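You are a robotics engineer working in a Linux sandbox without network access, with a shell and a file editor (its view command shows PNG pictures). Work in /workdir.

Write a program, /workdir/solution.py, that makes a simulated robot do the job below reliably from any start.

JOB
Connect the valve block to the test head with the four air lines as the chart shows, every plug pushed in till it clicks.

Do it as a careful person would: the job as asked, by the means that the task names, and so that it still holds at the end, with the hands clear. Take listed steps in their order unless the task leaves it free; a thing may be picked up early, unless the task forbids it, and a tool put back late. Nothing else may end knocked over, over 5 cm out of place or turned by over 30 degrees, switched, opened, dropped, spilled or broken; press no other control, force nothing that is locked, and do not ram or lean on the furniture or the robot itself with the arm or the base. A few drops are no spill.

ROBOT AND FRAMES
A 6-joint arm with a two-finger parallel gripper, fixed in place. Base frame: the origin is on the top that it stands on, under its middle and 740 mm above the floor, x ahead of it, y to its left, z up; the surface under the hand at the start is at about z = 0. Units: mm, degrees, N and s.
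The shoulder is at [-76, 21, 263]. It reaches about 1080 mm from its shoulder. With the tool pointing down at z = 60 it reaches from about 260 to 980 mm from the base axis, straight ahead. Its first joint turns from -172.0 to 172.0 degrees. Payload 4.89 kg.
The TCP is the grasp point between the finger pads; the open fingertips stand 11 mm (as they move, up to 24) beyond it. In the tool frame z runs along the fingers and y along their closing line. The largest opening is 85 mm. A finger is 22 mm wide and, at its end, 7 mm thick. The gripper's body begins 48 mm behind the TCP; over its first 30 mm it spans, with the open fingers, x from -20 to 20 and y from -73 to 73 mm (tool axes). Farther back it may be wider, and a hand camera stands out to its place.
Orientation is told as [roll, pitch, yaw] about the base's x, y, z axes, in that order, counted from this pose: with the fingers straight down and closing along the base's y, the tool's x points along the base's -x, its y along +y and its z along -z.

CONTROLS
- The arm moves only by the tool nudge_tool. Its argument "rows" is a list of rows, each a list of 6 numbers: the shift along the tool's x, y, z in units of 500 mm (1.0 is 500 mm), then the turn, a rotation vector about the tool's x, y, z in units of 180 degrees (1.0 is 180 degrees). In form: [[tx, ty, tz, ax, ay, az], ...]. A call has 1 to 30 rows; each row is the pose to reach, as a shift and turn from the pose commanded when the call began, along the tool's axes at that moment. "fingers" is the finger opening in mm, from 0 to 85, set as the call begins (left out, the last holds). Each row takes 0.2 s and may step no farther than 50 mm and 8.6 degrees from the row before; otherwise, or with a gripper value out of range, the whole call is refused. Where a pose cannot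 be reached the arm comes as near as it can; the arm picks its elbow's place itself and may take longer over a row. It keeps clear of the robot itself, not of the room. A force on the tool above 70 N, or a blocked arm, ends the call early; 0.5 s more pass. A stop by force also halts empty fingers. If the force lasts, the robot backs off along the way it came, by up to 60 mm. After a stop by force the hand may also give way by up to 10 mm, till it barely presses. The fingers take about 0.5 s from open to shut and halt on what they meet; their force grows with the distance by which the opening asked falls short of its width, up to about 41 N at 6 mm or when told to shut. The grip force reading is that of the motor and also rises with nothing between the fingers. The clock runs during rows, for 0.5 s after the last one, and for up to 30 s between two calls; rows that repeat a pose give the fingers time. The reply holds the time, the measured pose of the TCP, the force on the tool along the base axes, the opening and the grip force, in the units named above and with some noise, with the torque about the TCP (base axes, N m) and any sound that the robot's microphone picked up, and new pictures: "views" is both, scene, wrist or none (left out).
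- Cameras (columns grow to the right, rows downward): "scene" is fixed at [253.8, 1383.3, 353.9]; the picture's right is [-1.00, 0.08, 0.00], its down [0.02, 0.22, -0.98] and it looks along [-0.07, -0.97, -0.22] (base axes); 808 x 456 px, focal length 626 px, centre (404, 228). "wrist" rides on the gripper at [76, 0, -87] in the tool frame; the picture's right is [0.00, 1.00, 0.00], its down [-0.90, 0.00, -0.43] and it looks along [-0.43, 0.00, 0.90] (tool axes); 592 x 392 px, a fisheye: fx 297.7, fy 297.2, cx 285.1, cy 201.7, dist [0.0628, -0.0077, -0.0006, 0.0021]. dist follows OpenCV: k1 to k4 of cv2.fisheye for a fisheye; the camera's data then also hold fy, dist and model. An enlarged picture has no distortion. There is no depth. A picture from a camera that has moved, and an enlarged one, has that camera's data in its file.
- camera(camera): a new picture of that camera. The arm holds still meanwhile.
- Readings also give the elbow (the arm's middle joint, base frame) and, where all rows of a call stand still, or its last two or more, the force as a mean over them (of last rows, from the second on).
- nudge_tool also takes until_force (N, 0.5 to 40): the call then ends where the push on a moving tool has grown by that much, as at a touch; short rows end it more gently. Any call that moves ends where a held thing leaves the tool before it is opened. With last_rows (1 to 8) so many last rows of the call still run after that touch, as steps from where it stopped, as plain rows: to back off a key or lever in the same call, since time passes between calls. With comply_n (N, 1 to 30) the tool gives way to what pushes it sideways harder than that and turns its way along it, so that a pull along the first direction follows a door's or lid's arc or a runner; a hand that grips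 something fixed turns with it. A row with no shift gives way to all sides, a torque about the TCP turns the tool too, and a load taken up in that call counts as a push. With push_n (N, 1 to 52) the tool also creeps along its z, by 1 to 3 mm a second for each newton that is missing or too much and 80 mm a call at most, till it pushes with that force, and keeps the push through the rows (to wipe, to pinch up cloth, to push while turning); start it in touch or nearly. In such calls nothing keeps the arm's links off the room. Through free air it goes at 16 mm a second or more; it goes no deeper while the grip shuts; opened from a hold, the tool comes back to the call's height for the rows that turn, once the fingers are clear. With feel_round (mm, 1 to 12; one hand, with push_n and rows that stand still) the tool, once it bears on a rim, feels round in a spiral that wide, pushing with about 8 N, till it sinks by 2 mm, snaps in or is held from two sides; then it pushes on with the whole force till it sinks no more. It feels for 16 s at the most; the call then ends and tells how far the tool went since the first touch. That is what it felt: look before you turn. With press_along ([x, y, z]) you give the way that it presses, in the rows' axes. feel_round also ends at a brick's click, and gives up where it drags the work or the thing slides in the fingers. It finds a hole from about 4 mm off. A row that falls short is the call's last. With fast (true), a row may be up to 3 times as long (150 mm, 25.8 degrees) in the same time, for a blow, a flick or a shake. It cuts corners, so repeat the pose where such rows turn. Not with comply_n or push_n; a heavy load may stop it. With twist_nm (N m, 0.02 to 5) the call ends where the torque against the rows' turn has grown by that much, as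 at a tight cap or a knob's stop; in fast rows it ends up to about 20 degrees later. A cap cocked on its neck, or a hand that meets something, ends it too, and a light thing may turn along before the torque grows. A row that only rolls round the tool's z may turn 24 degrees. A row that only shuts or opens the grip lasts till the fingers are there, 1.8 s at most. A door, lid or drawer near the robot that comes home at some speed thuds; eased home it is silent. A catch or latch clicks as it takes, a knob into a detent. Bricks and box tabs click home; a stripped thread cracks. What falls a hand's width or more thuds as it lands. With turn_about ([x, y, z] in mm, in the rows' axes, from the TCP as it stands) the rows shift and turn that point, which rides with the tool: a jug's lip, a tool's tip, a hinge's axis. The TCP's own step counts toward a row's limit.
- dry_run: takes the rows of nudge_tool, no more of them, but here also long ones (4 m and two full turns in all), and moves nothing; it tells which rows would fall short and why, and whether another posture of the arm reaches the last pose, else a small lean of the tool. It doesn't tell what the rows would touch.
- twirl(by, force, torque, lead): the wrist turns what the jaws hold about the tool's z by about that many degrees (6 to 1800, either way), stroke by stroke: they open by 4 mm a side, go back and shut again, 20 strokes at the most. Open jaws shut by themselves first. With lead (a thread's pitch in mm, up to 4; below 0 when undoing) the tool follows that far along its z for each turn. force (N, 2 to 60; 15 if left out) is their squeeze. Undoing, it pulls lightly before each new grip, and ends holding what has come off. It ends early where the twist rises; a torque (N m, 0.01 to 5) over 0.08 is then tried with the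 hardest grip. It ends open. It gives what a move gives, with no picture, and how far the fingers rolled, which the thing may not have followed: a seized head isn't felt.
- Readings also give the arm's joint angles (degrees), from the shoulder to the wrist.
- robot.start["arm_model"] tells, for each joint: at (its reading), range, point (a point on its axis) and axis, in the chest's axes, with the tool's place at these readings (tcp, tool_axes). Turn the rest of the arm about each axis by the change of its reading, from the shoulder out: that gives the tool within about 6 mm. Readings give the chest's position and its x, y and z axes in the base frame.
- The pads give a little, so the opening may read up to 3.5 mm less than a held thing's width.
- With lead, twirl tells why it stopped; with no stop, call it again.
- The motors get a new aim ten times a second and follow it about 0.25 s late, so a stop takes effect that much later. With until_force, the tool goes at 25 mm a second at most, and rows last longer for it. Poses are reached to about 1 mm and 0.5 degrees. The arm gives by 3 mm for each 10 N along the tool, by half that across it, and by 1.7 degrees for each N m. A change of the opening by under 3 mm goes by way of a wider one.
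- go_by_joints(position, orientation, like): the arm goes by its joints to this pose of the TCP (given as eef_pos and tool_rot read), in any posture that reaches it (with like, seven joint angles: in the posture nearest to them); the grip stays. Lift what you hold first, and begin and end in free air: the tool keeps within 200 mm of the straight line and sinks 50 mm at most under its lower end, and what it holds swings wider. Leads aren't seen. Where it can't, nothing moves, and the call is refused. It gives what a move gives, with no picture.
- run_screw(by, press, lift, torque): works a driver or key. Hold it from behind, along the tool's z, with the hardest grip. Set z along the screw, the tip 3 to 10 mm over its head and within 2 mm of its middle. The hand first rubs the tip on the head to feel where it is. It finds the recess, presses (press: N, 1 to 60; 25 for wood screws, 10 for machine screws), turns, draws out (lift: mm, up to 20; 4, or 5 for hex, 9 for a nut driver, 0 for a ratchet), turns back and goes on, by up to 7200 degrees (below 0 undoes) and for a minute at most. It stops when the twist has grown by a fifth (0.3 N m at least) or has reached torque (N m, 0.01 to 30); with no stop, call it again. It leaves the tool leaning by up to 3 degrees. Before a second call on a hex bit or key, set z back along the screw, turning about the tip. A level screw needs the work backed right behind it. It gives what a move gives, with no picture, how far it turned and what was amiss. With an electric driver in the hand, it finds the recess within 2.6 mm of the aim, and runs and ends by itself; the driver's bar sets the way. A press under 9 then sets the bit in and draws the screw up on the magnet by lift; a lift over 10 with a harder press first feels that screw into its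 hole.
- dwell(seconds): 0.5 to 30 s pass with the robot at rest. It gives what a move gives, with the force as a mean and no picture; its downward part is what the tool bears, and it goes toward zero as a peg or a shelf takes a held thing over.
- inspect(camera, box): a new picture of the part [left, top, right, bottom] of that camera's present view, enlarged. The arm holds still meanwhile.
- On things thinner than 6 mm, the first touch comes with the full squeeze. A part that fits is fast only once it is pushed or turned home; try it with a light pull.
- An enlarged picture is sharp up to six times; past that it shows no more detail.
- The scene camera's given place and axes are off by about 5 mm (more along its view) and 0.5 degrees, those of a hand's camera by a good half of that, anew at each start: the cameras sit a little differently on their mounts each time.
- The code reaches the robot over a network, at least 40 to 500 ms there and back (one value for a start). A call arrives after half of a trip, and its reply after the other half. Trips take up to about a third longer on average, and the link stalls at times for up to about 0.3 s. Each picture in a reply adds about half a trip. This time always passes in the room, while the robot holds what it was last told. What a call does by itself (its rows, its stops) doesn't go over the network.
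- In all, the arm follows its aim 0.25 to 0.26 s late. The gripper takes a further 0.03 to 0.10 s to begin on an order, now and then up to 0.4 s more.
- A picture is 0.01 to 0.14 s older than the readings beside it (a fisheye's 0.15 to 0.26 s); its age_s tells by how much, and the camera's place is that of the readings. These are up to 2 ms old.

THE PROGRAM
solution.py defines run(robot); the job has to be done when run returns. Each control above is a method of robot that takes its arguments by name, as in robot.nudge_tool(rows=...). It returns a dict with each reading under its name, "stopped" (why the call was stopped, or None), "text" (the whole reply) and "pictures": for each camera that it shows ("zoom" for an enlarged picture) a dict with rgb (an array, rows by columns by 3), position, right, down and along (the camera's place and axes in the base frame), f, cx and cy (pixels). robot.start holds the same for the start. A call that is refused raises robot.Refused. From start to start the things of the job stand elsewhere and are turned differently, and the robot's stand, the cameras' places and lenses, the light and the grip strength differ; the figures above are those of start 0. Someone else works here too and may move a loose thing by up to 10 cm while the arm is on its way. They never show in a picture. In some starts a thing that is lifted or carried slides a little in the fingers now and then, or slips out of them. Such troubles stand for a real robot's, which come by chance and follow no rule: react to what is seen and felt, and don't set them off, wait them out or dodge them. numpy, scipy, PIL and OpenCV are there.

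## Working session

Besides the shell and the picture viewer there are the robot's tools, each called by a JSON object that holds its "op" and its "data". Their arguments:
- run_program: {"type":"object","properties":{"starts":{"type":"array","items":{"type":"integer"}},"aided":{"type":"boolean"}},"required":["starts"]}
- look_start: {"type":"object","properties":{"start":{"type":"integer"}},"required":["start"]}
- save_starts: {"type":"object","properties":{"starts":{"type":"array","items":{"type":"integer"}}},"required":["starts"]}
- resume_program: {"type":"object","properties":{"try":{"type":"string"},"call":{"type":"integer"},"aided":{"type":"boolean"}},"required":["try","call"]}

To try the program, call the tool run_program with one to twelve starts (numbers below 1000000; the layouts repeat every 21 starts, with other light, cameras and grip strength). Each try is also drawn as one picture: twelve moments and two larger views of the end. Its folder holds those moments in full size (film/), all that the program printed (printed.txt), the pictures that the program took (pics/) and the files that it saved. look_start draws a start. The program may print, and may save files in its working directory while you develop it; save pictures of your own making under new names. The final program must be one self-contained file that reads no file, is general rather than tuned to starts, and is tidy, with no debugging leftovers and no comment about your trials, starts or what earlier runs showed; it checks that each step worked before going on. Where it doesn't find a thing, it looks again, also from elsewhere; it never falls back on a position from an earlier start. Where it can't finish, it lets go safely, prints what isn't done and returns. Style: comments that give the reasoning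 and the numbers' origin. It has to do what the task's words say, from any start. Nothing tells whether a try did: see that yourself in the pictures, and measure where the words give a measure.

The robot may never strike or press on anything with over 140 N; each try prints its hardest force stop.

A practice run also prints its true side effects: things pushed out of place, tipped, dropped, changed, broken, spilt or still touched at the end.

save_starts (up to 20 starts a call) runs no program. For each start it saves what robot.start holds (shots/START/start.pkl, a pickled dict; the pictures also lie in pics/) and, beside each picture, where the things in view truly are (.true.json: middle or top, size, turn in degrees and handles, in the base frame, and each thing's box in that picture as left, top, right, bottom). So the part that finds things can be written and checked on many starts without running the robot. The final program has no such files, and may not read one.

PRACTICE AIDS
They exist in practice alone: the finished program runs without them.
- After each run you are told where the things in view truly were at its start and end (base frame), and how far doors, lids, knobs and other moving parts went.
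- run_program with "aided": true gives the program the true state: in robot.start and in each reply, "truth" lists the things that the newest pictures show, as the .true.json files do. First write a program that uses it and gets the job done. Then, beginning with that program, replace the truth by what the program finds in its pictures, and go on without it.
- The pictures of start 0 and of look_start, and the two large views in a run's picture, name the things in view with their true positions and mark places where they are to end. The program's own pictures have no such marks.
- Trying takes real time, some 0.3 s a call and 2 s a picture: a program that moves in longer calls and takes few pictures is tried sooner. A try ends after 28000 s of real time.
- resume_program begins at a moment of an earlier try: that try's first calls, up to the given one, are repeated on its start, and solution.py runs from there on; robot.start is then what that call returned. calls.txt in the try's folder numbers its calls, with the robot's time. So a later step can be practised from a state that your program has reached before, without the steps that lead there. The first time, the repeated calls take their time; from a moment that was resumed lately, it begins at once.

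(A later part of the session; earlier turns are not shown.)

```bash
cd /workdir; cat src/p1_base.py src/p2_*.py
```

```text
"""Connect a valve block to a test head with four air lines, as a chart shows.

The ports are found with the fixed camera and measured with the hand's camera,
the chart is read, and then one plug after the other is looked for, picked up,
measured in the fingers and pushed in till it clicks.  A plug that can't be
gripped where it lies is first brought into the open by its hose.

Units are mm, degrees and N.  Once the ports are known, all places are in the
bench frame: origin on the table under the leftmost port, x to the right along
the ports, y into the ports, z up.
"""
import dataclasses
import functools
import itertools

import cv2
import numpy as np
from scipy import ndimage
from scipy.optimize import least_squares, linear_sum_assignment
from scipy.sparse import coo_matrix
from scipy.sparse.csgraph import connected_components, dijkstra
from scipy.spatial import cKDTree
from scipy.spatial.transform import Rotation

X, Y, Z = np.eye(3)
TOOL_DOWN = np.diag([-1.0, 1.0, -1.0])  # the tool's axes at orientation [0, 0, 0]


class Trouble(Exception):
    """A step that can't be done; the text says which."""


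def unit(v):
    v = np.asarray(v, float)
    return v / np.maximum(np.linalg.norm(v, axis=-1, keepdims=True), 1e-9)


def norm(v):
    return np.linalg.norm(v, axis=-1)


def wrap(angle):
    return (angle + 180.0) % 360.0 - 180.0


def turn(axis, angle):
    return Rotation.from_rotvec(np.asarray(axis) * angle, degrees=True).as_matrix()


def turn_between(a, b):
    """The rotation vector (degrees, in a's axes) that takes orientation a to b."""
    return Rotation.from_matrix(a.T @ b).as_rotvec(degrees=True)


def direction(heading, pitch=0.0):
    h, p = np.radians(heading), np.radians(pitch)
    return np.array([np.cos(h) * np.cos(p), np.sin(h) * np.cos(p), np.sin(p)])


def heading_of(v):
    return np.degrees(np.arctan2(v[1], v[0]))


def pitch_of(v):
    return np.degrees(np.arctan2(v[2], np.hypot(v[0], v[1])))


def hand(heading, lean=0.0, roll=0.0):
    """Tool axes with the camera behind, looking toward `heading`; the fingers
    point `lean` degrees ahead of straight down."""
    angles = [heading, -lean, roll]
    return Rotation.from_euler("ZYX", angles, degrees=True).as_matrix() @ TOOL_DOWN


def hand_angles(R):
    heading, lean, roll = Rotation.from_matrix(R @ TOOL_DOWN).as_euler("ZYX", degrees=True)
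    return np.array([heading, -lean, roll])


def spaced(poses, step, angle):
    """The same path with no step longer than `step` mm or `angle` degrees."""
    path = [poses[0]]
    for k, (p1, R1) in enumerate(poses[1:], 2):
        p0, R0 = path[-1]
        w = turn_between(R0, R1)
        n = int(np.ceil(max(norm(p1 - p0) / step, norm(w) / angle) - 1e-3))
        n = max(n, int(k == len(poses) and len(path) == 1))
        path += [(p0 + (p1 - p0) * i / n, R0 @ turn(w, i / n)) for i in range(1, n + 1)]
    return path


# ---------------------------------------------------------------- pictures

class View:
    """A picture with its camera's place (pos) and axes (rows right, down, along)."""

    def __init__(self, picture):
        self.rgb = np.asarray(picture["rgb"])
        self.pos = np.array(picture["position"], float)
        self.axes = np.array([picture[k] for k in ("right", "down", "along")], float)
        self.f = np.array([picture["f"], picture.get("fy", picture["f"])], float)
        self.centre = np.array([picture["cx"], picture["cy"]], float) - 0.5
        self.dist = picture["dist"] if picture.get("model") == "fisheye" else None
        self.size = np.array(self.rgb.shape[1::-1])
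        self.hidden = np.zeros(self.rgb.shape[:2], bool)  # covered by the robot

    def moved(self, pos, axes):
        other = object.__new__(View)
        other.__dict__.update(self.__dict__, pos=pos, axes=axes)
        return other

    def corrected(self, error):
        """With the mounting error (shift, rotation vector; camera axes) taken out."""
        return self.moved(self.pos + error[:3] @ self.axes, turn(error[3:], 1).T @ self.axes)

    def in_frame(self, origin, axes):
        return self.moved((self.pos - origin) @ axes, self.axes @ axes)

    def _stretch(self, t):
        k, t2 = self.dist, t * t
        return 1 + t2 * (k[0] + t2 * (k[1] + t2 * (k[2] + t2 * k[3])))

    def project(self, points):
        q = (np.asarray(points, float) - self.pos) @ self.axes.T
        if self.dist is None:
            scale = 1 / np.maximum(q[..., 2], 1e-3)
        else:
            r = np.hypot(q[..., 0], q[..., 1]) + 1e-9
            t = np.arctan2(r, q[..., 2])
            scale = t * self._stretch(np.minimum(t, 1.4)) / r
        return self.centre + self.f * q[..., :2] * scale[..., None]

    def rays(self, pixels):
        m = (np.asarray(pixels, float) - self.centre) / self.f
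        if self.dist is None:
            return unit(np.concatenate([m, np.ones_like(m[..., :1])], -1)) @ self.axes
        r = norm(m)[..., None] + 1e-9
        t = r
        for _ in range(10):
            t = r / self._stretch(t)
        return np.concatenate([m / r * np.sin(t), np.cos(t)], -1) @ self.axes

    def on_plane(self, pixels, offset, normal=Z):
        d = self.rays(pixels)
        return self.pos + d * ((offset - self.pos @ normal) / (d @ normal))[..., None]

    def inside(self, pixels, margin=0):
        return np.all((pixels >= margin) & (pixels <= self.size - 1 - margin), -1)

    def pixel_size(self, points):
        """The width (mm) that one pixel covers at these points."""
        return norm(np.asarray(points) - self.pos) / self.f[0]

    def patch(self, middle, across, up, half, step):
        """The picture's content on a plane, squared up; also each pixel's offsets."""
        a, b = np.meshgrid(np.arange(-half[0], half[0] + 1e-6, step),
                           -np.arange(-half[1], half[1] + 1e-6, step))
        uv = self.project(middle + a[..., None] * across + b[..., None] * up)
        uv = uv.astype(np.float32)
        image = cv2.remap(self.rgb, uv[..., 0], uv[..., 1], cv2.INTER_CUBIC)
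        return image.astype(np.float32), a, b


def sample(image, pixels, order=1):
    coords = [pixels[..., 1].ravel(), pixels[..., 0].ravel()]
    values = ndimage.map_coordinates(image, coords, order=order, mode="nearest")
    return values.reshape(pixels.shape[:-1])


def crossing(origins, rays):
    """The point nearest to all the rays."""
    across = [np.eye(3) - np.outer(d, d) for d in rays]
    return np.linalg.lstsq(sum(across), sum(m @ o for m, o in zip(across, origins)), rcond=None)[0]


# ---------------------------------------------------------------- the arm

class Kinematics:
    """Joint angles for a tool pose, in closed form, from the robot's own arm model.

    It keeps to the posture that the arm starts in: elbow up, wrist outward.
    """

    def __init__(self, start):
        model = start["arm_model"]
        at = np.array(model["point"], float) + start["chest position"]
        axis = np.array(model["axis"], float)
        tcp = np.array(model["tcp"], float) + start["chest position"]

        def flat(v):
            return norm(v - axis[1] * (v @ axis[1]))

        self.shoulder = np.array([at[0, 0], at[0, 1], at[1, 2]])
        self.upper, self.fore = flat(at[3] - at[1]), flat(at[4] - at[3])
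        self.tool = (tcp - at[5]) @ axis[6]
        wrist = tcp - self.tool * axis[6]
        self.offset = (wrist - self.shoulder) @ axis[1]
        self.link = (at[5] - wrist) @ axis[5]
        self.limits = np.array(model["range"], float)

    def solve(self, p, R):
        """The seven joint readings and points along the wrist's housings, or None."""
        wrist = p - self.tool * R[:, 2]
        d = wrist - self.shoulder
        r = np.hypot(d[0], d[1])
        if r < self.offset + 30:
            return None
        q1 = np.arctan2(d[1], d[0]) - np.arcsin(self.offset / r)
        out = np.array([np.cos(q1), np.sin(q1), 0.0])
        left = np.array([-out[1], out[0], 0.0])
        link = unit(np.cross(left, R[:, 2]))
        d = d + self.link * link
        span = np.hypot(d @ out, d[2])
        bend = (span ** 2 - self.upper ** 2 - self.fore ** 2) / (2 * self.upper * self.fore)
        if abs(bend) > 1:
            return None
        q4 = np.arccos(bend)
        q2 = np.arctan2(d @ out, d[2]) - np.arctan2(self.fore * np.sin(q4), self.upper + self.fore * bend)
        q5 = q2 + q4 - np.arctan2(link[2], -link @ out)
        q6 = np.arccos(np.clip(R[:, 2] @ left, -1, 1))
        q7 = np.arctan2(np.cross(link, R[:, 0]) @ R[:, 2], link @ R[:, 0])
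        q = np.degrees([q1, q2, 0.0, q4, q5, q6, q7])
        middle = self.limits.mean(1)
        joint = wrist + self.link * link
        elbow = self.shoulder + self.upper * (np.sin(q2) * out + np.cos(q2) * Z)
        end = joint - self.offset * left
        points = [wrist, joint, joint - 0.5 * self.offset * left, end, 0.7 * end + 0.3 * elbow]
        return middle + wrap(q - middle), np.array(points)


class Arm:
    """The robot, with poses and pictures told in the working frame."""

    def __init__(self, robot):
        self.robot = robot
        self.kinematics = Kinematics(robot.start)
        self.origin, self.axes = np.zeros(3), np.eye(3)
        self.camera_error = np.zeros(6)
        self.heard = []
        self.take(robot.start)
        self.picture = robot.start["pictures"]["wrist"]
        self.mount = View(self.picture).in_frame(self.p, self.R)  # the hand's camera in the tool's axes

    def take(self, reply):
        self.reply = reply
        base = Rotation.from_euler("xyz", reply["tool_rot"], degrees=True).as_matrix()
        self.p = (np.array(reply["eef_pos"]) - self.origin) @ self.axes
        self.R = self.axes.T @ base @ TOOL_DOWN
        self.force = np.array(reply.get("mean force", reply["ft_force"])) @ self.axes
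        self.gap = reply["finger_gap"]
        self.joints = np.array(reply["joint angles"])
        self.stopped = reply["stopped"] or next((key for key in reply if "out of reach" in key), None)
        if reply.get("heard"):
            self.heard.append(str(reply["heard"]))

    @property
    def pose(self):
        return self.p, self.R

    def set_frame(self, origin, axes):
        self.origin, self.axes = origin, axes
        self.take(dict(self.reply, heard=None))

    def to_base(self, p):
        return self.origin + np.asarray(p) @ self.axes.T

    def from_base(self, p):
        return (np.asarray(p) - self.origin) @ self.axes

    def solve(self, p, R):
        """Joint angles and wrist points of a pose that is clear of all joint stops."""
        found = self.kinematics.solve(self.to_base(p), self.axes @ R)
        if found is None:
            return None
        q, points = found
        # Margins: the model is good to about a degree; a straight elbow or
        # wrist makes the tool's motion jerky.
        margin = np.array([5, 5, 0, 6, 4, 5, 4])
        low, high = self.kinematics.limits.T
        if np.any(q < low + margin) or np.any(q > high - margin) or q[3] < 18 or not 20 < abs(q[5]) < 160:
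            return None
        if q[3] > np.interp(q[4], (50, 90, 110), (128, 146, 158)):  # the hand would meet the upper arm
            return None
        return q, self.from_base(points)

    def joints_allow(self, poses):
        """Whether all poses are in reach without a joint running over its stop."""
        last = None
        for pose in poses:
            found = self.solve(*pose)
            if found is None or (last is not None and np.abs(found[0] - last).max() > 90):
                return False
            last = found[0]
        return True

    def robot_allows(self, poses):
        """The robot's own check, which also knows where the arm would meet itself."""
        picks = np.unique(np.linspace(0, len(poses) - 1, 30).round().astype(int))
        reply = self.robot.dry_run(rows=self.rows([poses[k] for k in picks]))
        return "would fall short" not in reply["text"]

    def rows(self, poses):
        """The poses as the robot takes them.  A turn runs on past 180 degrees without a jump."""
        rows, last = [], np.zeros(3)
        for p, R in poses:
            w = turn_between(self.R, R)
            last = min(w, w - 360 * unit(w), key=lambda option: norm(option - last))
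            rows.append([*((p - self.p) @ self.R / 500), *(last / 180)])
        return np.array(rows).tolist()

    def follow(self, poses, step=45.0, angle=8.0, hold=0, views="none", **options):
        """Go through the poses; False if the robot ended the motion early.  The rows are
        reckoned from the measured pose, so each call makes good what the last one missed."""
        path = spaced([self.pose, *poses], step, angle)[1:]
        path += path[-1:] * hold
        while path:
            # A call starts from the pose reached, which may be a little off the path.
            path = spaced([self.pose, path[0]], 49.0, 8.5)[1:] + path[1:]
            count = next((k for k, (_, R) in enumerate(path[:30]) if norm(turn_between(self.R, R)) > 165), 30)
            part, path = path[:count], path[count:]
            self.take(self.robot.nudge_tool(rows=self.rows(part), views="none" if path else views, **options))
            if self.stopped:
                return False
        return True

    def go(self, p=None, R=None, **options):
        return self.follow([(self.p if p is None else p, self.R if R is None else R)], **options)

    def feel(self, poses, force, step):
        """Go through the poses till something pushes back this hard; False if it does.
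        A jolt of the arm itself can set that stop off too, so the motion is taken up
        again for as long as it gains ground and nothing presses."""
        path = spaced([self.pose, *poses], step, 8.0)[1:]
        for attempt in range(5):
            before, load = self.p, self.force
            if self.follow(path, step, until_force=force):
                return True
            if (attempt and norm(self.p - before) < 0.3 * step) or norm(self.force - load) > 0.6 * force:
                break
            off = [norm(p - self.p) + norm(turn_between(self.R, R)) for p, R in path]
            path = path[min(np.argmin(off) + 1, len(path) - 1):]
        return False

    def route(self, start, end, height, bulge=0.0, spin=None):
        """Poses from start to end by way of this height, round the robot's base.  The
        hand turns by `spin`, or else the way that keeps the last joint off its stop."""
        (p0, R0), (p1, R1) = start, end
        axis = self.from_base(self.kinematics.shoulder) * (1, 1, 0)
        a0 = hand_angles(R0)
        change = wrap(hand_angles(R1) - a0)
        ends = [self.kinematics.solve(self.to_base(p), self.axes @ R) for p, R in (start, end)]
        if spin is None and all(e is not None for e in ends):
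            dq = ends[1][0] - ends[0][0]
            spin = dq[0] - dq[6]
        change[0] += 360 * np.round(((spin or 0) - change[0]) / 360)
        r0, r1 = norm((p0 - axis)[:2]), norm((p1 - axis)[:2])
        b0, swing = heading_of(p0 - axis), wrap(heading_of(p1 - axis) - heading_of(p0 - axis))
        z0, z1 = max(p0[2], height), max(p1[2], height)
        n = int(max((norm(p1 - p0) + 2 * bulge) / 40, norm(change) / 7.5)) + 1
        across = [(axis + (r0 + (r1 - r0) * t + bulge * np.sin(np.pi * t)) * direction(b0 + swing * t)
                   + (z0 + (z1 - z0) * t) * Z, hand(*(a0 + change * t))) for t in np.linspace(0, 1, n + 1)]
        return spaced([start, *across, end], 45.0, 8.0)

    def camera_pose(self, place, heading, lean):
        """The tool pose that puts the hand's camera at this place."""
        R = hand(heading, lean)
        return np.asarray(place, float) - R @ self.mount.pos, R

    def raw_view(self, picture):
        """A fresh picture of the hand's camera in the base frame.  The camera's place is
        taken from the tool's, as its own reading is off from that by a mm or two."""
        view = View(picture)
        return view.moved(self.to_base(self.p + self.R @ self.mount.pos), view.axes)

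    def rectified(self, view):
        """A raw view in the working frame, without the camera's mounting error."""
        return view.corrected(self.camera_error).in_frame(self.origin, self.axes)

    def view(self, picture):
        return self.rectified(self.raw_view(picture))

    def look(self, poses=(), **options):
        """Go through the poses and take a picture.  The fisheye's pictures are up to
        0.26 s old and the arm settles late, hence two rows at rest."""
        if not self.follow(list(poses) or [self.pose], hold=2, views="wrist", **options):
            self.go(hold=2, views="wrist")
        self.picture = self.reply["pictures"]["wrist"]
        return self.view(self.picture)

    def zoom(self, camera, picture, pixels, margin, least):
        """An enlarged picture of the part of `picture` that holds these pixels."""
        size = np.array(picture["rgb"].shape[1::-1])
        low, high = pixels.min(0) - margin, pixels.max(0) + margin
        half = np.minimum(np.maximum(high - low, least), size) / 2
        middle = np.clip((low + high) / 2, half, size - half)
        box = [int(round(v)) for v in (*(middle - half), *(middle + half))]
        return self.robot.inspect(camera=camera, box=box)["pictures"]["zoom"]


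# ---------------------------------------------------------------- keeping clear

# The fixed hardware as boxes (x, y and z from .. to), measured from pictures.
BLOCKS = np.array([
    [-42, 162, -2, 60, 0, 6], [188, 392, -2, 60, 0, 6],            # foot plates
    [-22, 142, 0, 55, 0, 76], [-60, -22, 18, 38, 32, 50],          # valve block, silencer
    [-15, 135, 13, 58, 76, 99], [-15, 135, 31, 58, 99, 116],       # valves with their buttons, coils
    [208, 375, 0, 58, 0, 76], [224, 358, 7, 53, 76, 94],           # head block, plates
    [266, 316, 8, 52, 94, 138], [247, 348, 4, 56, 136, 161],       # swivel, arm
    [346, 422, 10, 52, 132, 164], [279, 305, 17, 44, 161, 177]], float)  # jaws, knob
# The robot's own stand, in its base frame: plate, foot, first joint, post.
STAND = np.array([[-140, 145, -210, 110, 65, 100], [-100, 110, -150, 80, 0, 65],
                  [-20, 140, -80, 80, 100, 330], [-135, -65, -190, -120, 0, 1500]], float)
TABLE_FRONT, TABLE_LEFT = -258.0, -430.0
TABLE = np.array([[TABLE_LEFT - 20, 1000, TABLE_FRONT - 4, 500, -90, 0]])  # with its apron
WRIST_RADII = np.array([52, 55, 65, 80, 80])  # of the housings, from the hand to the forearm
TIP, HALF_PAD = 24.0, 11.0  # the shut fingers' reach beyond the TCP, and half their width


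def box_distance(points, boxes):
    """Each point's distance from the nearest box; below 0 inside one."""
    sides, p = boxes.T[:, :, None].astype(np.float32), points.reshape(-1, 3).T[:, None].astype(np.float32, order="C")
    out = np.maximum(sides[::2] - p, p - sides[1::2])
    d = np.sqrt((np.maximum(out, 0) ** 2).sum(0)) + np.minimum(out.max(0), 0)
    return d.min(0).reshape(points.shape[:-1])


def hand_boxes(gap):
    """The hand in its own axes, at this opening; the first six are the tapered fingers."""
    g = gap / 2
    tip = np.interp(gap, [0, 14, 30, 60, 85], [24, 24, 23.2, 19, 12])
    return np.array([
        [-11, 11, g, g + 7, tip - 7, tip], [-11, 11, -g - 7, -g, tip - 7, tip],
        [-11, 11, g, g + 10, tip - 15, tip - 7], [-11, 11, -g - 10, -g, tip - 15, tip - 7],
        [-11, 11, g, g + 14.5, -22, tip - 15], [-11, 11, -g - 14.5, -g, -22, tip - 15],
        [-15, 15, -g - 33, g + 33, -35, -22], [-18, 18, -g / 2 - 49, g / 2 + 49, -52, -35],  # linkage
        [-20, 20, -g / 5 - 65, g / 5 + 65, -78, -52],
        [-32, 32, -45, 45, -100, -78], [-38, 38, -38, 38, -200, -100],         # body
        [-56, -30, -18, 18, -129, -84], [30, 100, -13, 13, -123, -85]], float)  # socket, camera


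@functools.lru_cache(None)
def hand_points(gap):
    """Points along the edges of the hand's boxes."""
    points = []
    for box in hand_boxes(gap):
        ticks = [np.linspace(a, b, int((b - a) / 18) + 2) for a, b in box.reshape(3, 2)]
        grid = np.stack(np.meshgrid(*ticks), -1).reshape(-1, 3)
        points.append(grid[((grid == box[::2]) | (grid == box[1::2])).sum(1) >= 2])
    return np.concatenate(points)


def over_table(p, R, gap):
    """The hand's distance from the table."""
    return box_distance(p + hand_points(round(gap)) @ R.T, TABLE).min()


class Room:
    """What the arm has to keep clear of, and ways round it."""

    def __init__(self, arm):
        self.arm = arm
        self.chart = None  # (origin, axes, box), once it is found
        self.lines = {}  # for each colour balls (x, y, z, radius) along the line, as last seen
        self.margin = 50.0  # until the blocks are measured from near by

    def distance(self, points):
        """From the fixed things, the table apart."""
        d = np.minimum(box_distance(points, BLOCKS), box_distance(self.arm.to_base(points), STAND))
        if self.chart is not None:
            origin, axes, box = self.chart
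            d = np.minimum(d, box_distance((points - origin) @ axes, box))
        return d

    def clearance(self, p, R, gap):
        """The least distance of hand and wrist from the fixed things; -inf out of reach."""
        found = self.arm.solve(p, R)
        if found is None:
            return -np.inf
        wrist = np.minimum(self.distance(found[1]), found[1][:, 2]) - WRIST_RADII
        return min(self.distance(p + hand_points(round(gap)) @ R.T).min(), wrist.min())

    def balls(self, but=None):
        return np.concatenate([np.zeros((0, 4))] + [b for colour, b in self.lines.items() if colour != but])

    def passable(self, path, gap, carrying=None):
        """Whether the hand keeps its margin from everything along the path, or near
        the path's ends at least as far as it is there.  `carrying` is the colour of a
        line in the hand and points on it, in the hand's axes."""
        if not self.arm.joints_allow(path[1:]):
            return False
        colour, load = carrying or (None, None)
        balls = self.balls(but=colour)

        def room_at(p, R):
            near = balls[norm(balls[:, :3] - p) < 200]
            d = np.min(box_distance((near[:, :3] - p) @ R, hand_boxes(gap)) - near[:, 3],
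                       initial=min(self.clearance(p, R, gap), over_table(p, R, gap)))
            return d if load is None else min(d, self.distance(p + load @ R.T).min())

        path = spaced(path, 20.0, 8.0)
        ends = [(p, room_at(p, R) - 2) for p, R in (path[0], path[-1])]
        for p, R in path[1:]:
            needed = min([self.margin] + [d + 0.1 * max(norm(p - end) - 40, 0) for end, d in ends if d > -np.inf])
            if room_at(p, R) < needed:
                return False
        return True

    def ways(self, start, end, gap, spin=None, carrying=None):
        """Clear paths between two poses, the lowest and most direct first."""
        lowest = min(start[0][2], end[0][2])
        for bulge, height in itertools.product((0, 90, 180), [0] + [h for h in (125, 170, 230, 320) if h > lowest]):
            path = self.arm.route(start, end, height, bulge, spin)
            if self.passable(path, gap, carrying):
                yield path[1:]

    def way_to(self, pose, gap):
        """A clear path of the empty hand from where it is to this pose, or None."""
        if self.clearance(*pose, gap) < 3:
            return None
        for path in itertools.islice(self.ways(self.arm.pose, pose, max(gap, self.arm.gap)), 6):
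            if self.arm.robot_allows(path):
                return path
        return None

    def look_from(self, places, target, headings, gap=85):
        """Take a picture of `target` from the first of these camera places that the
        hand can get to; None if there is none."""
        for place, heading in itertools.product(places, headings):
            way = np.asarray(target, float) - place
            # The fingers cover the picture from 10 degrees beyond its middle, which is
            # itself 25 degrees beyond their direction: aim the fingers 20 degrees short.
            lean = np.degrees(np.arctan2(way @ direction(heading), -way[2])) - 20
            pose = self.arm.camera_pose(place, heading, lean)
            clear = min(self.clearance(*pose, gap), over_table(*pose, gap)) > self.margin
            path = self.way_to(pose, gap) if clear else None
            if path is not None:
                return self.arm.look(path, fingers=gap)
        return None

    def around(self, place, reach=160):
        """This camera place, and then others near it for when it is out of reach."""
        out = unit((place - self.arm.from_base(self.arm.kinematics.shoulder)) * (1, 1, 0))
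        shifts = [a * out + b * Z for a in (0, 0.3, -0.3, 0.6, -0.6, 1, -1) for b in (0, -0.3, -0.6)]
        return [place + reach * s for s in sorted(shifts, key=norm)]
```

```bash
cd /workdir; cat src/p3_*.py src/p4_*.py
```

```text
# ---------------------------------------------------------------- the ports

# The hardware, measured from pictures: two blocks side by side, each with four
# ports 40 mm apart and 40 mm above the table; a port is a blue ring.
PORT_X = np.array([0, 40, 80, 120, 230, 270, 310, 350], float)
PORT_Z = 40.0
PORTS = np.array([[x, 0, PORT_Z] for x in PORT_X])
RING_RADIUS, BORE_RADIUS = 7.7, 4.3
COLOURS = ("red", "yellow", "green", "blue")


def balanced(rgb):
    """The picture with its cast taken out: most of any view is grey bench or wall."""
    image = rgb.astype(np.float32)
    flat = image[::4, ::4].reshape(-1, 3) + 1
    light = flat.sum(1)
    flat = flat[(light > 0.6 * np.percentile(light, 80)) & (flat.max(1) < 250)]
    if len(flat) < 50:
        return image
    cast = np.median(flat / flat.mean(1, keepdims=True), 0)
    return image / np.clip(cast, 0.75, 1.3).astype(np.float32)


def colourfulness(image):
    """For each line colour, how strongly each pixel has it: 0 grey, about 0.5 pure."""
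    r, g, b = np.moveaxis(image, -1, 0)
    light = image.max(-1) + 25  # keeps the grain of dark parts from counting
    return {"red": (r - g - 1.0 * np.abs(g - b)) / light,
            "yellow": (np.minimum(g - b, 2.0 * (g - b) - (r - g)) - 2.0 * np.maximum(g - r, 0)) / light,
            "green": np.minimum(g - r, 2.0 * (g - b)) / light,
            "blue": np.minimum(b - r, 2.0 * (b - g)) / light}


def blue_rings(view):
    """Pixels at the middles of blue rings with a dark hole."""
    blue = colourfulness(balanced(view.rgb))["blue"]
    grey = view.rgb.mean(2)
    found = []
    for level in (0.18, 0.28, 0.38):
        labels, _ = ndimage.label(blue > level, np.ones((3, 3)))
        for k, box in enumerate(ndimage.find_objects(labels)):
            ring = labels[box] == k + 1
            disc = ndimage.binary_fill_holes(ring)
            hole = disc & ~ring
            if hole.sum() < 3 or not 0.04 < hole.sum() / disc.sum() < 0.6 or disc.mean() < 0.5:
                continue
            corner = np.array([box[1].start, box[0].start])
            middle, inner = (np.argwhere(m).mean(0)[::-1] for m in (disc, hole))
            centred = norm(middle - inner) < 0.15 * np.sqrt(disc.sum())
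            dark = grey[box][hole].min() < np.median(grey[box][ring])
            if centred and dark and all(norm(corner + middle - f) > 4 for f in found):
                found.append(corner + middle)
    return np.array(found).reshape(-1, 2)


def port_places(bench):
    """The eight ports for bench = (x, y, z of the first port, heading of the row)."""
    return bench[:3] + PORT_X[:, None] * direction(bench[3])


def match_ports(view, rings):
    """The bench whose row of ports explains most of the rings, or None."""
    rings = rings[view.rays(rings)[:, 2] < -0.05]
    points = view.on_plane(rings, PORT_Z)
    best = (0, 0, None)
    for a, b in itertools.permutations(range(len(rings)), 2):
        along = points[b] - points[a]
        if np.cross(along, points[a] - view.pos)[2] <= 0:  # ports are seen from the front
            continue
        for i, j in itertools.combinations(range(8), 2):
            scale = norm(along) / (PORT_X[j] - PORT_X[i])
            if j - i < 3 or not 0.88 < scale < 1.12:
                continue
            places = points[a] + (PORT_X - PORT_X[i])[:, None] * unit(along) * scale
            miss = norm(view.project(places)[:, None] - rings) * view.pixel_size(places)[:, None]
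            hit = miss.min(1) < 3.0
            if (hit.sum(), -miss.min(1)[hit].sum()) > best[:2]:
                guess = np.array([*places[0], heading_of(along)])
                best = (hit.sum(), -miss.min(1)[hit].sum(), (guess, hit, rings[miss.argmin(1)]))
    if best[0] < 6:
        return None
    guess, hit, seen = best[2]

    def misfit(bench):
        pixels = (view.project(port_places(bench)) - seen)[hit]
        return np.append(pixels.ravel(), (bench[2] - PORT_Z) / 20)

    return least_squares(misfit, guess).x


def find_bench(arm):
    """The row of ports to about 2 cm, from enlarged parts of the fixed camera's view."""
    picture = arm.robot.start["pictures"]["scene"]
    size = np.array(picture["rgb"].shape[1::-1])
    tiles = sorted(itertools.product(np.linspace(0.2, 0.8, 5), repeat=2),
                   key=lambda t: norm(np.array(t) - (0.5, 0.55)))
    for tile in tiles:
        view = View(arm.zoom("scene", picture, size * np.array([tile]), 0, 0.38 * size))
        bench = match_ports(view, blue_rings(view))
        if bench is not None:
            return bench
    return None


def ring_near(view, place, along, reach=4.0):
    """The pixel at the middle of the port ring within `reach` of `place`, or None."""
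    step, half = 0.25, RING_RADIUS + 2.5
    corners = place + (half + reach) * np.array([along + Z, along - Z, Z - along, -along - Z])
    if not view.inside(view.project(corners)).all():
        return None
    image, _, _ = view.patch(place, along, Z, (half + reach,) * 2, step)
    blue = image[..., 2] - image[..., 0]
    grid = np.arange(-half, half + 1e-6, step)
    r = np.hypot(*np.meshgrid(grid, grid))
    model = ((r > BORE_RADIUS) & (r < RING_RADIUS)).astype(np.float32)
    model = cv2.GaussianBlur(model, (0, 0), max(0.9 * view.pixel_size(place), 0.4) / step)
    fit = cv2.matchTemplate(blue, model, cv2.TM_CCOEFF_NORMED)
    j, i = np.unravel_index(fit.argmax(), fit.shape)
    if fit[j, i] < 0.8 or min(i, j) == 0 or max(i, j) == len(fit) - 1:
        return None

    def peak(a, b, c):
        return 0.5 * (a - c) / (a - 2 * b + c)

    right = (i + peak(*fit[j, i - 1:i + 2])) * step - reach
    down = (j + peak(*fit[j - 1:j + 2, i])) * step - reach
    return view.project(place + right * along - down * Z)


def between_fingers(mount, views):
    """The pixel midway between the open fingers, where their outlines mirror each other.
    They are the only thing that is dark in all the views."""
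    step, reach = 0.25, 48
    light = np.max([view.moved(mount.pos, mount.axes).patch(HALF_PAD * X, Y, Z, (70, 16), step)[0].mean(2)
                    for view in views], 0)
    dark = np.clip(2.8 - 4 * light / np.percentile(light, 80), 0, 1).astype(np.float32)
    fit = cv2.matchTemplate(dark, dark[:, ::-1][:, reach:-reach].copy(), cv2.TM_CCOEFF_NORMED)[0]
    return mount.project(HALF_PAD * X + (fit.argmax() - reach) * step / 2 * Y) if fit.max() > 0.8 else None


def fit_bench(bench, views, mount, middle):
    """The bench and the hand camera's mounting error that best explain the rings in these
    views and the pixel `middle` between the fingers; also each ring's misfit in mm."""
    x = np.concatenate([bench, np.zeros(6)])
    for reach in (8.0, 3.0):
        seen = []
        for view in views:
            for k, place in enumerate(port_places(x[:4])):
                pixel = ring_near(view.corrected(x[4:]), place, direction(x[3]), reach)
                if pixel is not None:
                    seen.append((view, k, pixel, view.pixel_size(place)))
        if len(seen) < 4:
            raise Trouble("the hand's camera doesn't see the ports")

        def misfit(x):
            places = port_places(x[:4])
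            off = [(v.corrected(x[4:]).project(places[k]) - pixel) * size for v, k, pixel, size in seen]
            aside = 0 if middle is None else (mount.corrected(x[4:]).project(HALF_PAD * X) - middle)[0]
            # A ring is good to 0.2 mm; the mount is off by about 3 mm and 0.3 degrees.
            return np.concatenate(off + [0.2 * x[4:7] / 3.0, 0.2 * x[7:] / 0.3, [x[2] - PORT_Z, 0.5 * aside]])

        fit = least_squares(misfit, x, loss="soft_l1", f_scale=0.3)
        x = fit.x
    return x[:4], x[4:], norm(fit.fun[:-8].reshape(-1, 2))


def use_bench(arm, bench):
    arm.set_frame(bench[:3] * (1, 1, 0), turn(Z, bench[3]))


def measure_bench(arm, room, bench):
    """Set up the bench frame; return close views of the ports' labels.

    The ports are seen from several sides, which also shows how the hand's camera
    sits on its mount."""
    use_bench(arm, bench)
    middle = np.array([175, 0, PORT_Z])
    for place in ((175, -340, 290), (175, -300, 380), (100, -380, 250)):
        view = room.look_from(room.around(np.array(place)), middle, (90, 70, 110))
        if view is None:
            continue
        ends = view.project([(-70, -30, 0), (420, -30, 0), (-70, 30, 80), (420, 30, 80)])
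        close = arm.raw_view(arm.zoom("wrist", arm.picture, ends, 0, 100))
        bench = match_ports(close, blue_rings(close))
        if bench is not None:
            break
    else:
        raise Trouble("the hand's camera doesn't find the ports")
    use_bench(arm, bench)
    room.margin = 25.0
    views, labels = [arm.raw_view(arm.picture)], []
    for place, heading, labelled in (
            ((330, -230, 210), 125, None), ((290, -210, 180), 90, 290), ((190, -130, 270), 90, None),
            ((60, -210, 180), 90, 60), ((20, -230, 210), 60, None),
            ((230, -280, 200), 90, 290), ((120, -280, 200), 90, 60)):
        view = room.look_from(room.around(np.array(place), 80), middle, (heading, heading - 15, heading + 15))
        if view is None:
            continue
        views.append(arm.raw_view(arm.picture))
        if labelled is not None:
            block = view.project([(labelled - 90, 0, 25), (labelled + 90, 0, 80)])
            labels.append(arm.raw_view(arm.zoom("wrist", arm.picture, block, 0, 50)))
        if len(views) >= 6 and len(labels) >= 2:
            bench, error, misses = fit_bench(bench, views + labels, arm.mount, between_fingers(arm.mount, views))
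            if (misses < 0.6).sum() >= 24:
                use_bench(arm, bench)
                arm.camera_error, room.margin = error, 15.0
                return [arm.rectified(view) for view in labels]
    raise Trouble("the pictures of the ports don't agree")


# ---------------------------------------------------------------- the chart

def bars_in(view):
    """For each colour the ends (left, right as seen upright) of its bar on the chart:
    a straight band with a dark box at either end."""
    image = balanced(view.rgb)
    grey, bars = image.mean(2), {}
    for colour, strength in colourfulness(image).items():
        labels, _ = ndimage.label(strength > 0.17)
        for k, box in enumerate(ndimage.find_objects(labels)):
            pixels = np.argwhere(labels[box] == k + 1)[:, ::-1] + (box[1].start, box[0].start)
            if len(pixels) < 150:
                continue
            middle = pixels.mean(0)
            variance, axes = np.linalg.eigh(np.cov((pixels - middle).T))
            width, length = np.sqrt(12 * variance)
            along = axes[:, 1] * np.sign(axes[:, 1] @ view.axes[:2] @ np.cross(view.axes[2], Z))
            ends = middle + 0.5 * length * np.array([-along, along])
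            beyond = middle + 0.52 * length * np.array([-along, along])
            side = np.array([-along[1], along[0]]) * 1.1 * width
            paper = sample(grey, middle + 0.4 * length * along + np.array([side, -side])).min()
            filled = len(pixels) / (width * length)
            if 8 < length / width < 30 and filled > 0.85 and sample(grey, beyond).max() < 0.65 * paper:
                bars[colour] = ends
    return bars


# The chart's print, measured from pictures: bars 226 mm long and 52 mm apart on a
# board that leans back to 62 degrees, a number left of each bar and a word right of it.
BAR_LENGTH, ROW_PITCH, LOWEST_ROW, CHART_SLOPE = 226.0, 52.0, 36.0, 62.0
CHART_BOX = np.array([[-195, 237, -15, 305, -220, 0]], float)
LABEL_Z = 62.0  # of the labels over the ports


def place_chart(view, bars):
    """The chart's origin and axes (right, up, out) and its colours from the bottom up;
    None if the bars don't make a chart."""
    order = sorted(bars, key=lambda colour: view.rays(bars[colour].mean(0))[2])
    seen = np.array([bars[colour] for colour in order])
    model = np.array([[(side * BAR_LENGTH / 2, LOWEST_ROW + row * ROW_PITCH, 0) for side in (-1, 1)]
                      for row in range(4)])

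    def frame(x):
        return np.array([x[0], x[1], 0]), turn(Z, x[2]) @ turn(X, x[3])

    def misfit(x):
        origin, axes = frame(x)
        return np.append(view.project(origin + model @ axes.T) - seen, x[3] - CHART_SLOPE)

    left, right = view.on_plane(seen[0], 35.0)
    fit = least_squares(misfit, [*(left + right)[:2] / 2, heading_of(right - left), CHART_SLOPE])
    origin, axes = frame(fit.x)
    return (origin, axes, order) if np.abs(fit.fun[:-1]).max() * view.pixel_size(origin) < 6 else None


def likeness(chart_view, middle, axes, half_width, label_views, port):
    """How well the print at `middle` on the chart matches the label over this port."""
    best = -1.0
    place = np.array([PORT_X[port], 0, LABEL_Z])
    for view in label_views:
        if view.inside(view.project(place), 25):
            label = view.patch(place, X, Z, (18.5, 8.5), 0.4)[0].min(2)
            for scale in np.arange(2.2, 3.1, 0.1):  # the chart's print is so much larger
                half = (min(half_width / scale, 16.4), 5.6)
                print_ = chart_view.patch(middle, axes[:, 0], axes[:, 1], np.multiply(half, scale), 0.4 * scale)
                best = max(best, cv2.matchTemplate(label, print_[0].min(2), cv2.TM_CCOEFF_NORMED).max())
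    return best


def match_chart(view, chart, label_views):
    """For each colour its two ports (valve, head), or None if the reading is in doubt.
    The chart is compared with the blocks' own labels, which are in the same type."""
    origin, axes, order = chart
    ports = []
    for x, half_width, block in ((-137.5, 21, range(4)), (159.0, 41, range(4, 8))):
        score = np.array([[likeness(view, origin + axes @ (x, LOWEST_ROW + row * ROW_PITCH, 0), axes,
                                    half_width, label_views, port) for port in block] for row in range(4)])
        rows, picks = linear_sum_assignment(-score)
        # A line may hang over one label; three clear matches settle the fourth.
        if np.sum((score[rows, picks] > 0.8) & (score.argmax(1) == picks)) < 3:
            return None
        ports.append([block[k] for k in picks])
    return dict(zip(order, zip(*ports)))


def read_chart(arm, room, label_views):
    """The chart stands left of the blocks and behind them; it is looked for there
    first, then farther round."""
    for place, target in (((-40, -200, 330), (-220, 160, 130)), ((-80, -240, 380), (-260, 140, 130)),
                          ((0, -240, 380), (-100, 200, 130)), ((100, -240, 400), (150, 250, 130))):
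        heading = heading_of(np.subtract(target, place))
        wide = room.look_from(room.around(np.array(place)), target, (heading, heading - 15, heading + 15))
        bars = {} if wide is None else bars_in(wide)
        if len(bars) < 4:
            continue
        ends = np.concatenate(list(bars.values()))
        view = arm.view(arm.zoom("wrist", arm.picture, ends, 0.55 * np.ptp(ends[:, 0]), 50))
        bars = bars_in(view)
        chart = place_chart(view, bars) if len(bars) == 4 else None
        wiring = None if chart is None else match_chart(view, chart, label_views)
        if wiring is not None:
            room.chart = (chart[0], chart[1], CHART_BOX)
            return wiring
    raise Trouble("the chart can't be read")
```

```bash
cd /workdir; cat src/p5_*.py
```

```text
# ---------------------------------------------------------------- finding the lines

# A line, measured from pictures: a 7 mm hose with a plug at each end.  Along a plug's
# axis, from the middle of its coloured body: steel ferrule, body, steel stem.
HOSE_RADIUS, FERRULE_RADIUS, BODY_RADIUS, STEM_RADIUS = 3.5, 5.0, 7.0, 3.2
FERRULE_END, BODY_HALF, STEM_END = -21.0, 13.0, 26.0
LINE_LENGTH = 545.0  # between the middles of the two bodies
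# Parts of the blocks in the lines' colours (rings, jaws, supply hose; plate, buttons; brass).
LOOKALIKES = {
    "blue": np.array([[x - 11, x + 11, -1, 1, PORT_Z - 11, PORT_Z + 11] for x in PORT_X]
                     + [[342, 426, 6, 56, 128, 168], [45, 75, 55, 100, 0, 50]], float),
    "red": np.array([[220, 362, 3, 57, 73, 88], [-8, 128, 17, 29, 95, 100]], float),
    "yellow": np.array([[-64, -22, 15, 41, 29, 53], [275, 309, 13, 48, 161, 180], [268, 314, 8, 52, 118, 138]], float),
    "green": np.zeros((0, 6))}
CHART_BARS = np.array([[-125, 125, LOWEST_ROW - 18, LOWEST_ROW + 3 * ROW_PITCH + 18, -1, 1]])


def ray_depth(origin, rays, boxes):
    """How far each ray runs before it meets one of the boxes."""
    depth = np.full(rays.shape[:-1], np.inf, np.float32)
    inverse = (1 / np.where(np.abs(rays) < 1e-6, 1e-6, rays)).astype(np.float32)
    for box in boxes:
        a, b = ((side - origin).astype(np.float32) * inverse for side in (box[::2], box[1::2]))
        near, far = np.minimum(a, b).max(-1), np.maximum(a, b).min(-1)
        depth = np.where((near < far) & (near > 0), np.minimum(depth, near), depth)
    return depth


class Sight:
    """A view of the hand's camera, sorted into the four colours."""

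    def __init__(self, view, room, pose, gap):
        self.view = view
        origin, axes, box = room.chart
        self.cover, self.ridge, self.miss, self.radius = {}, {}, {}, {}
        strength = colourfulness(cv2.GaussianBlur(balanced(view.rgb), (0, 0), 0.6))
        for colour, value in strength.items():
            strong = value[value > 0.2]
            full = np.clip(np.median(strong), 0.3, 0.6) if len(strong) > 30 else 0.4
            self.cover[colour] = np.clip(value / full, 0, 1)
            inside = ndimage.distance_transform_edt(self.cover[colour] > 0.5)
            smooth = cv2.GaussianBlur(inside, (0, 0), 0.8)
            ridge = (inside > 0) & (smooth > ndimage.maximum_filter(smooth, 3) - 0.3)
            rays = view.rays(np.argwhere(ridge)[:, ::-1])
            ridge[ridge] = np.isinf(np.minimum(ray_depth(view.pos, rays, LOOKALIKES[colour]),
                                               ray_depth((view.pos - origin) @ axes, rays @ axes, CHART_BARS)))
            self.ridge[colour] = np.argwhere(ridge)[:, ::-1].astype(float)
            self.radius[colour] = ndimage.maximum_filter(inside, 3)[ridge] - 0.5
            self.miss[colour] = ndimage.distance_transform_edt(~ridge) if ridge.any() else inside + 99
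        self.coloured = sum(self.cover.values())
        # How far the camera sees before the hand or a fixed thing is in the way.
        columns, rows = np.meshgrid(*(np.arange(1, n, 4) for n in view.size))
        rays, arm, (p, R) = view.rays(np.dstack([columns, rows])), room.arm, pose
        parts = [ray_depth(view.pos, rays, BLOCKS),
                 ray_depth(arm.to_base(view.pos), rays @ arm.axes.T, STAND),
                 ray_depth((view.pos - p) @ R, rays @ R, hand_boxes(gap)[:9] + (-3, 3) * 3),
                 ray_depth((view.pos - origin) @ axes, rays @ axes, box)]
        depth = np.minimum(np.min(parts, 0), 5000)
        self.depth = cv2.resize(depth, tuple(view.size), interpolation=cv2.INTER_NEAREST)

    def sees(self, points, pixels):
        return self.view.inside(pixels, 2) & (norm(points - self.view.pos) < sample(self.depth, pixels, 0) + 12)


def cloud(sights, colour, room):
    """Points on the middle of a line, with its radius there.

    Each pixel on the middle of a band of this colour is followed along its ray to the
    height where the other views have such a band too.  Where the views can't tell,
    the line is taken to lie on the table."""
    heights = np.concatenate([np.arange(HOSE_RADIUS, 20, 1.5), np.arange(21, 185, 3.0), np.arange(-90, 0, 3.0)])
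    found = []
    for sight in sights:
        view, pixels = sight.view, sight.ridge[colour]
        rays = view.rays(pixels)
        keep = np.flatnonzero(rays[:, 2] < -0.35)[::max(1, len(pixels) // 900)]
        pixels, rays, radius = pixels[keep], rays[keep], sight.radius[colour][keep]
        length = (heights - view.pos[2]) / rays[:, 2:]
        points = view.pos + rays[:, None] * length[..., None]
        cost = np.tile(0.35 * (heights > 8) + 0.35 * (heights > 15) + 0.7 * (heights < 0) + 0.004 * np.abs(heights),
                       (len(pixels), 1))
        cost[(length < 40) | ((heights < 0) & (points[..., 1] > TABLE_FRONT))] = np.inf
        cost[length > sample(sight.depth, pixels, 0)[:, None] + 25] = np.inf
        agree, deny = np.zeros(cost.shape), np.zeros(cost.shape)
        for other in sights:
            if other is not sight:
                at = other.view.project(points)
                miss = np.maximum(sample(other.miss[colour], at) - 0.4, 0) * other.view.pixel_size(points)
                covered = sample(other.coloured, at, 0) > 0.4
                seen = other.sees(points, at)
                cost += np.where(seen, np.minimum(miss, np.where(covered, 2.5, 6)), 2.5)
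                agree += seen & (miss < 2.5)
                deny += seen & ~covered & (miss > 5)
        best = (np.arange(len(pixels)), cost.argmin(1))
        points = points[best]
        good = np.isfinite(cost[best]) & (deny[best] == 0) & ((agree[best] > 0) | (best[1] == 0))
        good &= (room.distance(points) > -3.0) & (norm(points - (150, -60, 0)) < 750)
        found.append(np.column_stack([points, radius * view.pixel_size(points), agree[best]])[good])
    return np.concatenate(found)


class Passing:
    """How rays pass an axis: how far beside it, and where along it."""

    def __init__(self, origins, rays, middle, axis):
        start = origins - middle
        self.ahead, self.cos = start @ axis, rays @ axis
        self.sin = np.sqrt(np.maximum(1 - self.cos ** 2, 1e-4))
        self.along = (self.ahead - self.cos * (start * rays).sum(-1)) / self.sin ** 2
        self.beside = np.abs((start * (rays @ np.cross(axis, np.eye(3)))).sum(-1)) / self.sin

    def outside(self, rear, front, radius):
        """By how much (mm) each ray misses this round piece on the axis; below 0 for a hit."""
        bulge = np.abs(self.cos) * np.sqrt(np.maximum(radius ** 2 - self.beside ** 2, 0))
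        beyond = (np.abs(self.along - (rear + front) / 2) - (front - rear) / 2) * self.sin - bulge
        return np.maximum(self.beside - radius, beyond)


def drawn_plug(origins, rays, middle, axis, blur):
    """How much of each ray's pixel the coloured parts of a plug and its hose would cover."""
    passing = Passing(origins, rays, middle, axis)
    hose, ferrule, body, stem = (0.5 - 0.5 * np.tanh(passing.outside(*part) / blur) for part in (
        (FERRULE_END - 15, FERRULE_END, HOSE_RADIUS), (FERRULE_END, -BODY_HALF, FERRULE_RADIUS),
        (-BODY_HALF, BODY_HALF, BODY_RADIUS), (BODY_HALF, STEM_END, STEM_RADIUS)))
    body = body * (1 - ferrule * (passing.ahead < -BODY_HALF)) * (1 - stem * (passing.ahead > BODY_HALF))
    return np.maximum(body, hose * (1 - ferrule * (passing.ahead > FERRULE_END)))


@dataclasses.dataclass
class Plug:
    middle: np.ndarray  # of the body
    axis: np.ndarray  # toward the stem
    misfit: float = 0.0  # the share of its outline's area that the pictures contradict
    views: int = 0
    roll: float = 0.0  # about its axis, which only matters to a hand that holds it

    @property
    def frame(self):
        angles = [heading_of(self.axis), -pitch_of(self.axis), self.roll]
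        return Rotation.from_euler("ZYX", angles, degrees=True).as_matrix()

    def balls(self):
        return np.array([[*(self.middle + at * self.axis), radius] for at, radius in (
            (-17, FERRULE_RADIUS), (-9, BODY_RADIUS), (-3, BODY_RADIUS), (3, BODY_RADIUS), (9, BODY_RADIUS),
            (17, STEM_RADIUS), (23, STEM_RADIUS))])

    def settled(self):
        """Pictures tell height and pitch to about 1 mm and 1 degree; a plug that is within
        a few of these of lying flat on the table does so."""
        if abs(self.middle[2] - BODY_RADIUS) > 3 or self.middle[1] < TABLE_FRONT:
            return self
        pitch = pitch_of(self.axis)
        axis = direction(heading_of(self.axis), pitch * (abs(pitch) > 3.5))
        height = np.clip(self.middle[2], BODY_RADIUS, BODY_RADIUS + 25 * abs(axis[2]))
        return dataclasses.replace(self, middle=np.append(self.middle[:2], height), axis=axis)


def fit_plug(sights, colour, middle, axis):
    """The plug near this guess whose outline best fits all the views; None if unseen."""
    x = np.array([*middle, heading_of(axis), pitch_of(axis)])
    for soft in (1.5, 0.5):
        areas = []
        for sight in sights:
            view, size = sight.view, sight.view.pixel_size(x[:3])
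            at = view.project(x[:3])
            ticks = np.arange(-24, 24.1, max(size, 1.2)) / size
            pixels = at + np.stack(np.meshgrid(ticks, ticks), -1).reshape(-1, 2)
            pixels = pixels[norm(pixels - at) * size < 24]
            cover = sample(sight.cover[colour], pixels)
            free = sight.sees(x[:3], pixels) & (sample(sight.coloured, pixels) - cover < 0.3)
            if free[norm(pixels - at) * size < 13].mean() > 0.5:
                rays = view.rays(pixels[free])
                areas.append((view.pos + 0 * rays, rays, cover[free], np.full(len(rays), np.hypot(1.2 * size, soft))))
        if not areas:
            return None
        (origins, rays, seen, blur), guess = map(np.concatenate, zip(*areas)), x

        def drawn(x):
            return drawn_plug(origins, rays, x[:3], direction(*x[3:]), blur)

        # The weak pull toward the guess settles what a single view leaves open.
        x = least_squares(lambda x: np.append(drawn(x) - seen, (x - guess) * (0.02, 0.02, 0.1, 0.005, 0.03)), x,
                          x_scale=(1, 1, 1, 4, 4), loss="soft_l1", f_scale=0.3, max_nfev=12, ftol=2e-3).x
    model = drawn(x)
    return Plug(x[:3], direction(*x[3:]), np.sum(np.abs(model - seen) > 0.5) / max(model.sum(), 1), len(areas))


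def clusters(points, link):
    """The indices of each group of points that hang together by links this long."""
    if not len(points):
        return []
    pairs = cKDTree(points).query_pairs(link, output_type="ndarray")
    graph = coo_matrix((np.ones(len(pairs)), pairs.T), (len(points),) * 2)
    count, labels = connected_components(graph, directed=False)
    return [np.flatnonzero(labels == k) for k in range(count)]


def thinned(points, step):
    """The points averaged in cells of this size."""
    _, cell = np.unique(np.round(points / step), axis=0, return_inverse=True)
    return np.column_stack([np.bincount(cell.ravel(), c) for c in points.T]) / np.bincount(cell.ravel())[:, None]


class Line:
    """One line as some views show it: points along it and its plugs."""

    def __init__(self, sights, colour, room, near=None):
        self.colour, self.points, self.plugs = colour, np.zeros((0, 3)), []
        found = cloud(sights, colour, room)
        # Chance matches are specks, while a line is long; crossings and ferrules leave gaps.
        for link, least in ((9.0, 2.5), (45.0, 40.0)):
            keep = [k for k in clusters(found[:, :3], link) if len(k) > 3 and norm(np.ptp(found[k, :3], axis=0)) > least]
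            if not keep:
                return
            found = found[np.concatenate(keep)]
        self.points = thinned(found[:, :3], 3.0)
        thick = found[found[:, 3] > 5.0, :3]
        for k in sorted(clusters(thick, 12.0), key=len, reverse=True)[:5]:
            middle = np.median(thick[k], 0)
            d = norm(self.points - middle)
            hose = self.points[(d > 18) & (d < 42)]
            if len(k) < 3 or (near is not None and norm(middle - near) > 130):
                continue
            if not len(hose) or any(norm(middle - plug.middle) < 22 for plug in self.plugs):
                continue
            # Its own hose may also pass by the plug: try each piece as the one that enters it.
            fits = [fit_plug(sights, colour, middle, unit(middle - hose[j].mean(0))) for j in clusters(hose, 12.0)[:3]]
            fits = [plug for plug in fits if plug is not None and plug.misfit < 0.25 and plug.views > 1]
            fits = [plug for plug in fits if all(norm(plug.middle - other.middle) > 12 for other in self.plugs)]
            self.plugs += sorted(fits, key=lambda plug: plug.misfit)[:1]
        self.plugs = [plug.settled() for plug in sorted(self.plugs, key=lambda plug: plug.misfit)[:2]]

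    def balls(self, but=None):
        """The line as balls (x, y, z, radius); `but` leaves out a plug and the hose just behind it."""
        points = self.points
        for plug in self.plugs:
            local = (points - plug.middle) @ plug.frame
            aside = norm(local[:, 1:] * (1, 0.35)) > 8 - 0.2 * np.minimum(local[:, 0] - FERRULE_END, 0)
            points = points[aside | (local[:, 0] < (-45 if plug is but else FERRULE_END)) | (local[:, 0] > STEM_END)]
        hose = np.column_stack([points, np.full(len(points), HOSE_RADIUS)])
        return np.concatenate([hose] + [plug.balls() for plug in self.plugs if plug is not but])

    def course(self, start, end=None):
        """Points every 10 mm along the line, from `start` at one of its ends to the other.
        Where that end isn't known, the hose is taken to run straight on out of sight."""
        points = np.vstack([start, self.points] + ([] if end is None else [end]))
        d = norm(points[:, None] - points)
        # Gaps are bridged, but at a price that makes the way keep to the hose.
        cost, previous = dijkstra(np.maximum(d, d * d / 14), indices=0, return_predecessors=True)
        length = np.zeros(len(points))
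        for k in np.argsort(cost)[1:]:
            length[k] = length[previous[k]] + d[k, previous[k]]
        way = [len(points) - 1 if end is not None else np.where(length < LINE_LENGTH + 30, length, 0).argmax()]
        while way[-1]:
            way.append(previous[way[-1]])
        points, at = points[way[::-1]], length[way[::-1]]
        if end is None and at[-1] < LINE_LENGTH:
            onward = unit(points[-1] - points[np.searchsorted(at, at[-1] - 50)]) * (1, 1, points[-1, 2] < 0)
            points, at = np.vstack([points, points[-1] + (LINE_LENGTH - at[-1]) * onward]), np.append(at, LINE_LENGTH)
        return np.column_stack([np.interp(np.linspace(0, at[-1], 56), at, c) for c in points.T])

    def lies_on(self, other):
        """The places where this line passes over the other one: there it is the higher."""
        if not len(self.points) or not len(other.points):
            return []
        gap = cKDTree(other.points[:, :2]).query(self.points[:, :2])[0]
        places = []
        for k in clusters(self.points[gap < 7], 15.0):
            mine = self.points[gap < 7][k]
            near = [line.points[norm(line.points[:, None, :2] - mine[:, :2]).min(1) < 14] for line in (self, other)]
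            if near[0][:, 2].mean() > near[1][:, 2].mean() + 1.0:
                places.append(mine.mean(0))
        return places

    def piece(self, place):
        """The middle and direction of the hose near this place, as a Plug; None if it isn't plain."""
        for reach in (16, 14):
            points = self.points[norm(self.points - place) < reach]
            if len(points) < 5:
                return None
            place = points.mean(0)
        _, spread, axes = np.linalg.svd(points - place)
        if spread[1] > 0.45 * spread[0]:
            return None
        if place[2] < HOSE_RADIUS + 2.5 and abs(axes[0, 2]) < 0.25 and place[1] > TABLE_FRONT:
            return Plug(np.append(place[:2], HOSE_RADIUS), direction(heading_of(axes[0])))
        return Plug(place, axes[0])


def slip_seen(view, colour, plug):
    """How far a held plug that points at the ports is from where it is thought to be, by
    its body's front edge; None if no such edge is near.  The picture shows the shift
    across its line of sight only: returns its size and direction."""
    front = plug.middle + BODY_HALF * plug.axis
    across = unit(np.cross(X, front - view.pos))
    # Look 4.5 mm to both sides of the stem, where the outline is 5.4 mm off the axis.
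    edge = front + 5.4 * Z * np.sign(across[2])
    step = 0.25
    shifts = np.arange(-12, 12, step)
    points = edge + shifts[:, None, None] * across + np.outer((-4.5, -4, 4, 4.5), X)
    strength = sample(colourfulness(balanced(view.rgb))[colour], view.project(points)).mean(1)
    level = ndimage.minimum_filter1d(strength, 8).max()
    inside = np.flatnonzero(ndimage.minimum_filter1d(strength, 8) > 0.7 * level)[:1]
    beyond = [k for k in np.flatnonzero(strength < 0.4 * level) if level > 0.15 and k > inside[0]]
    return (shifts[beyond[0]] - step / 2, across) if beyond else None
```

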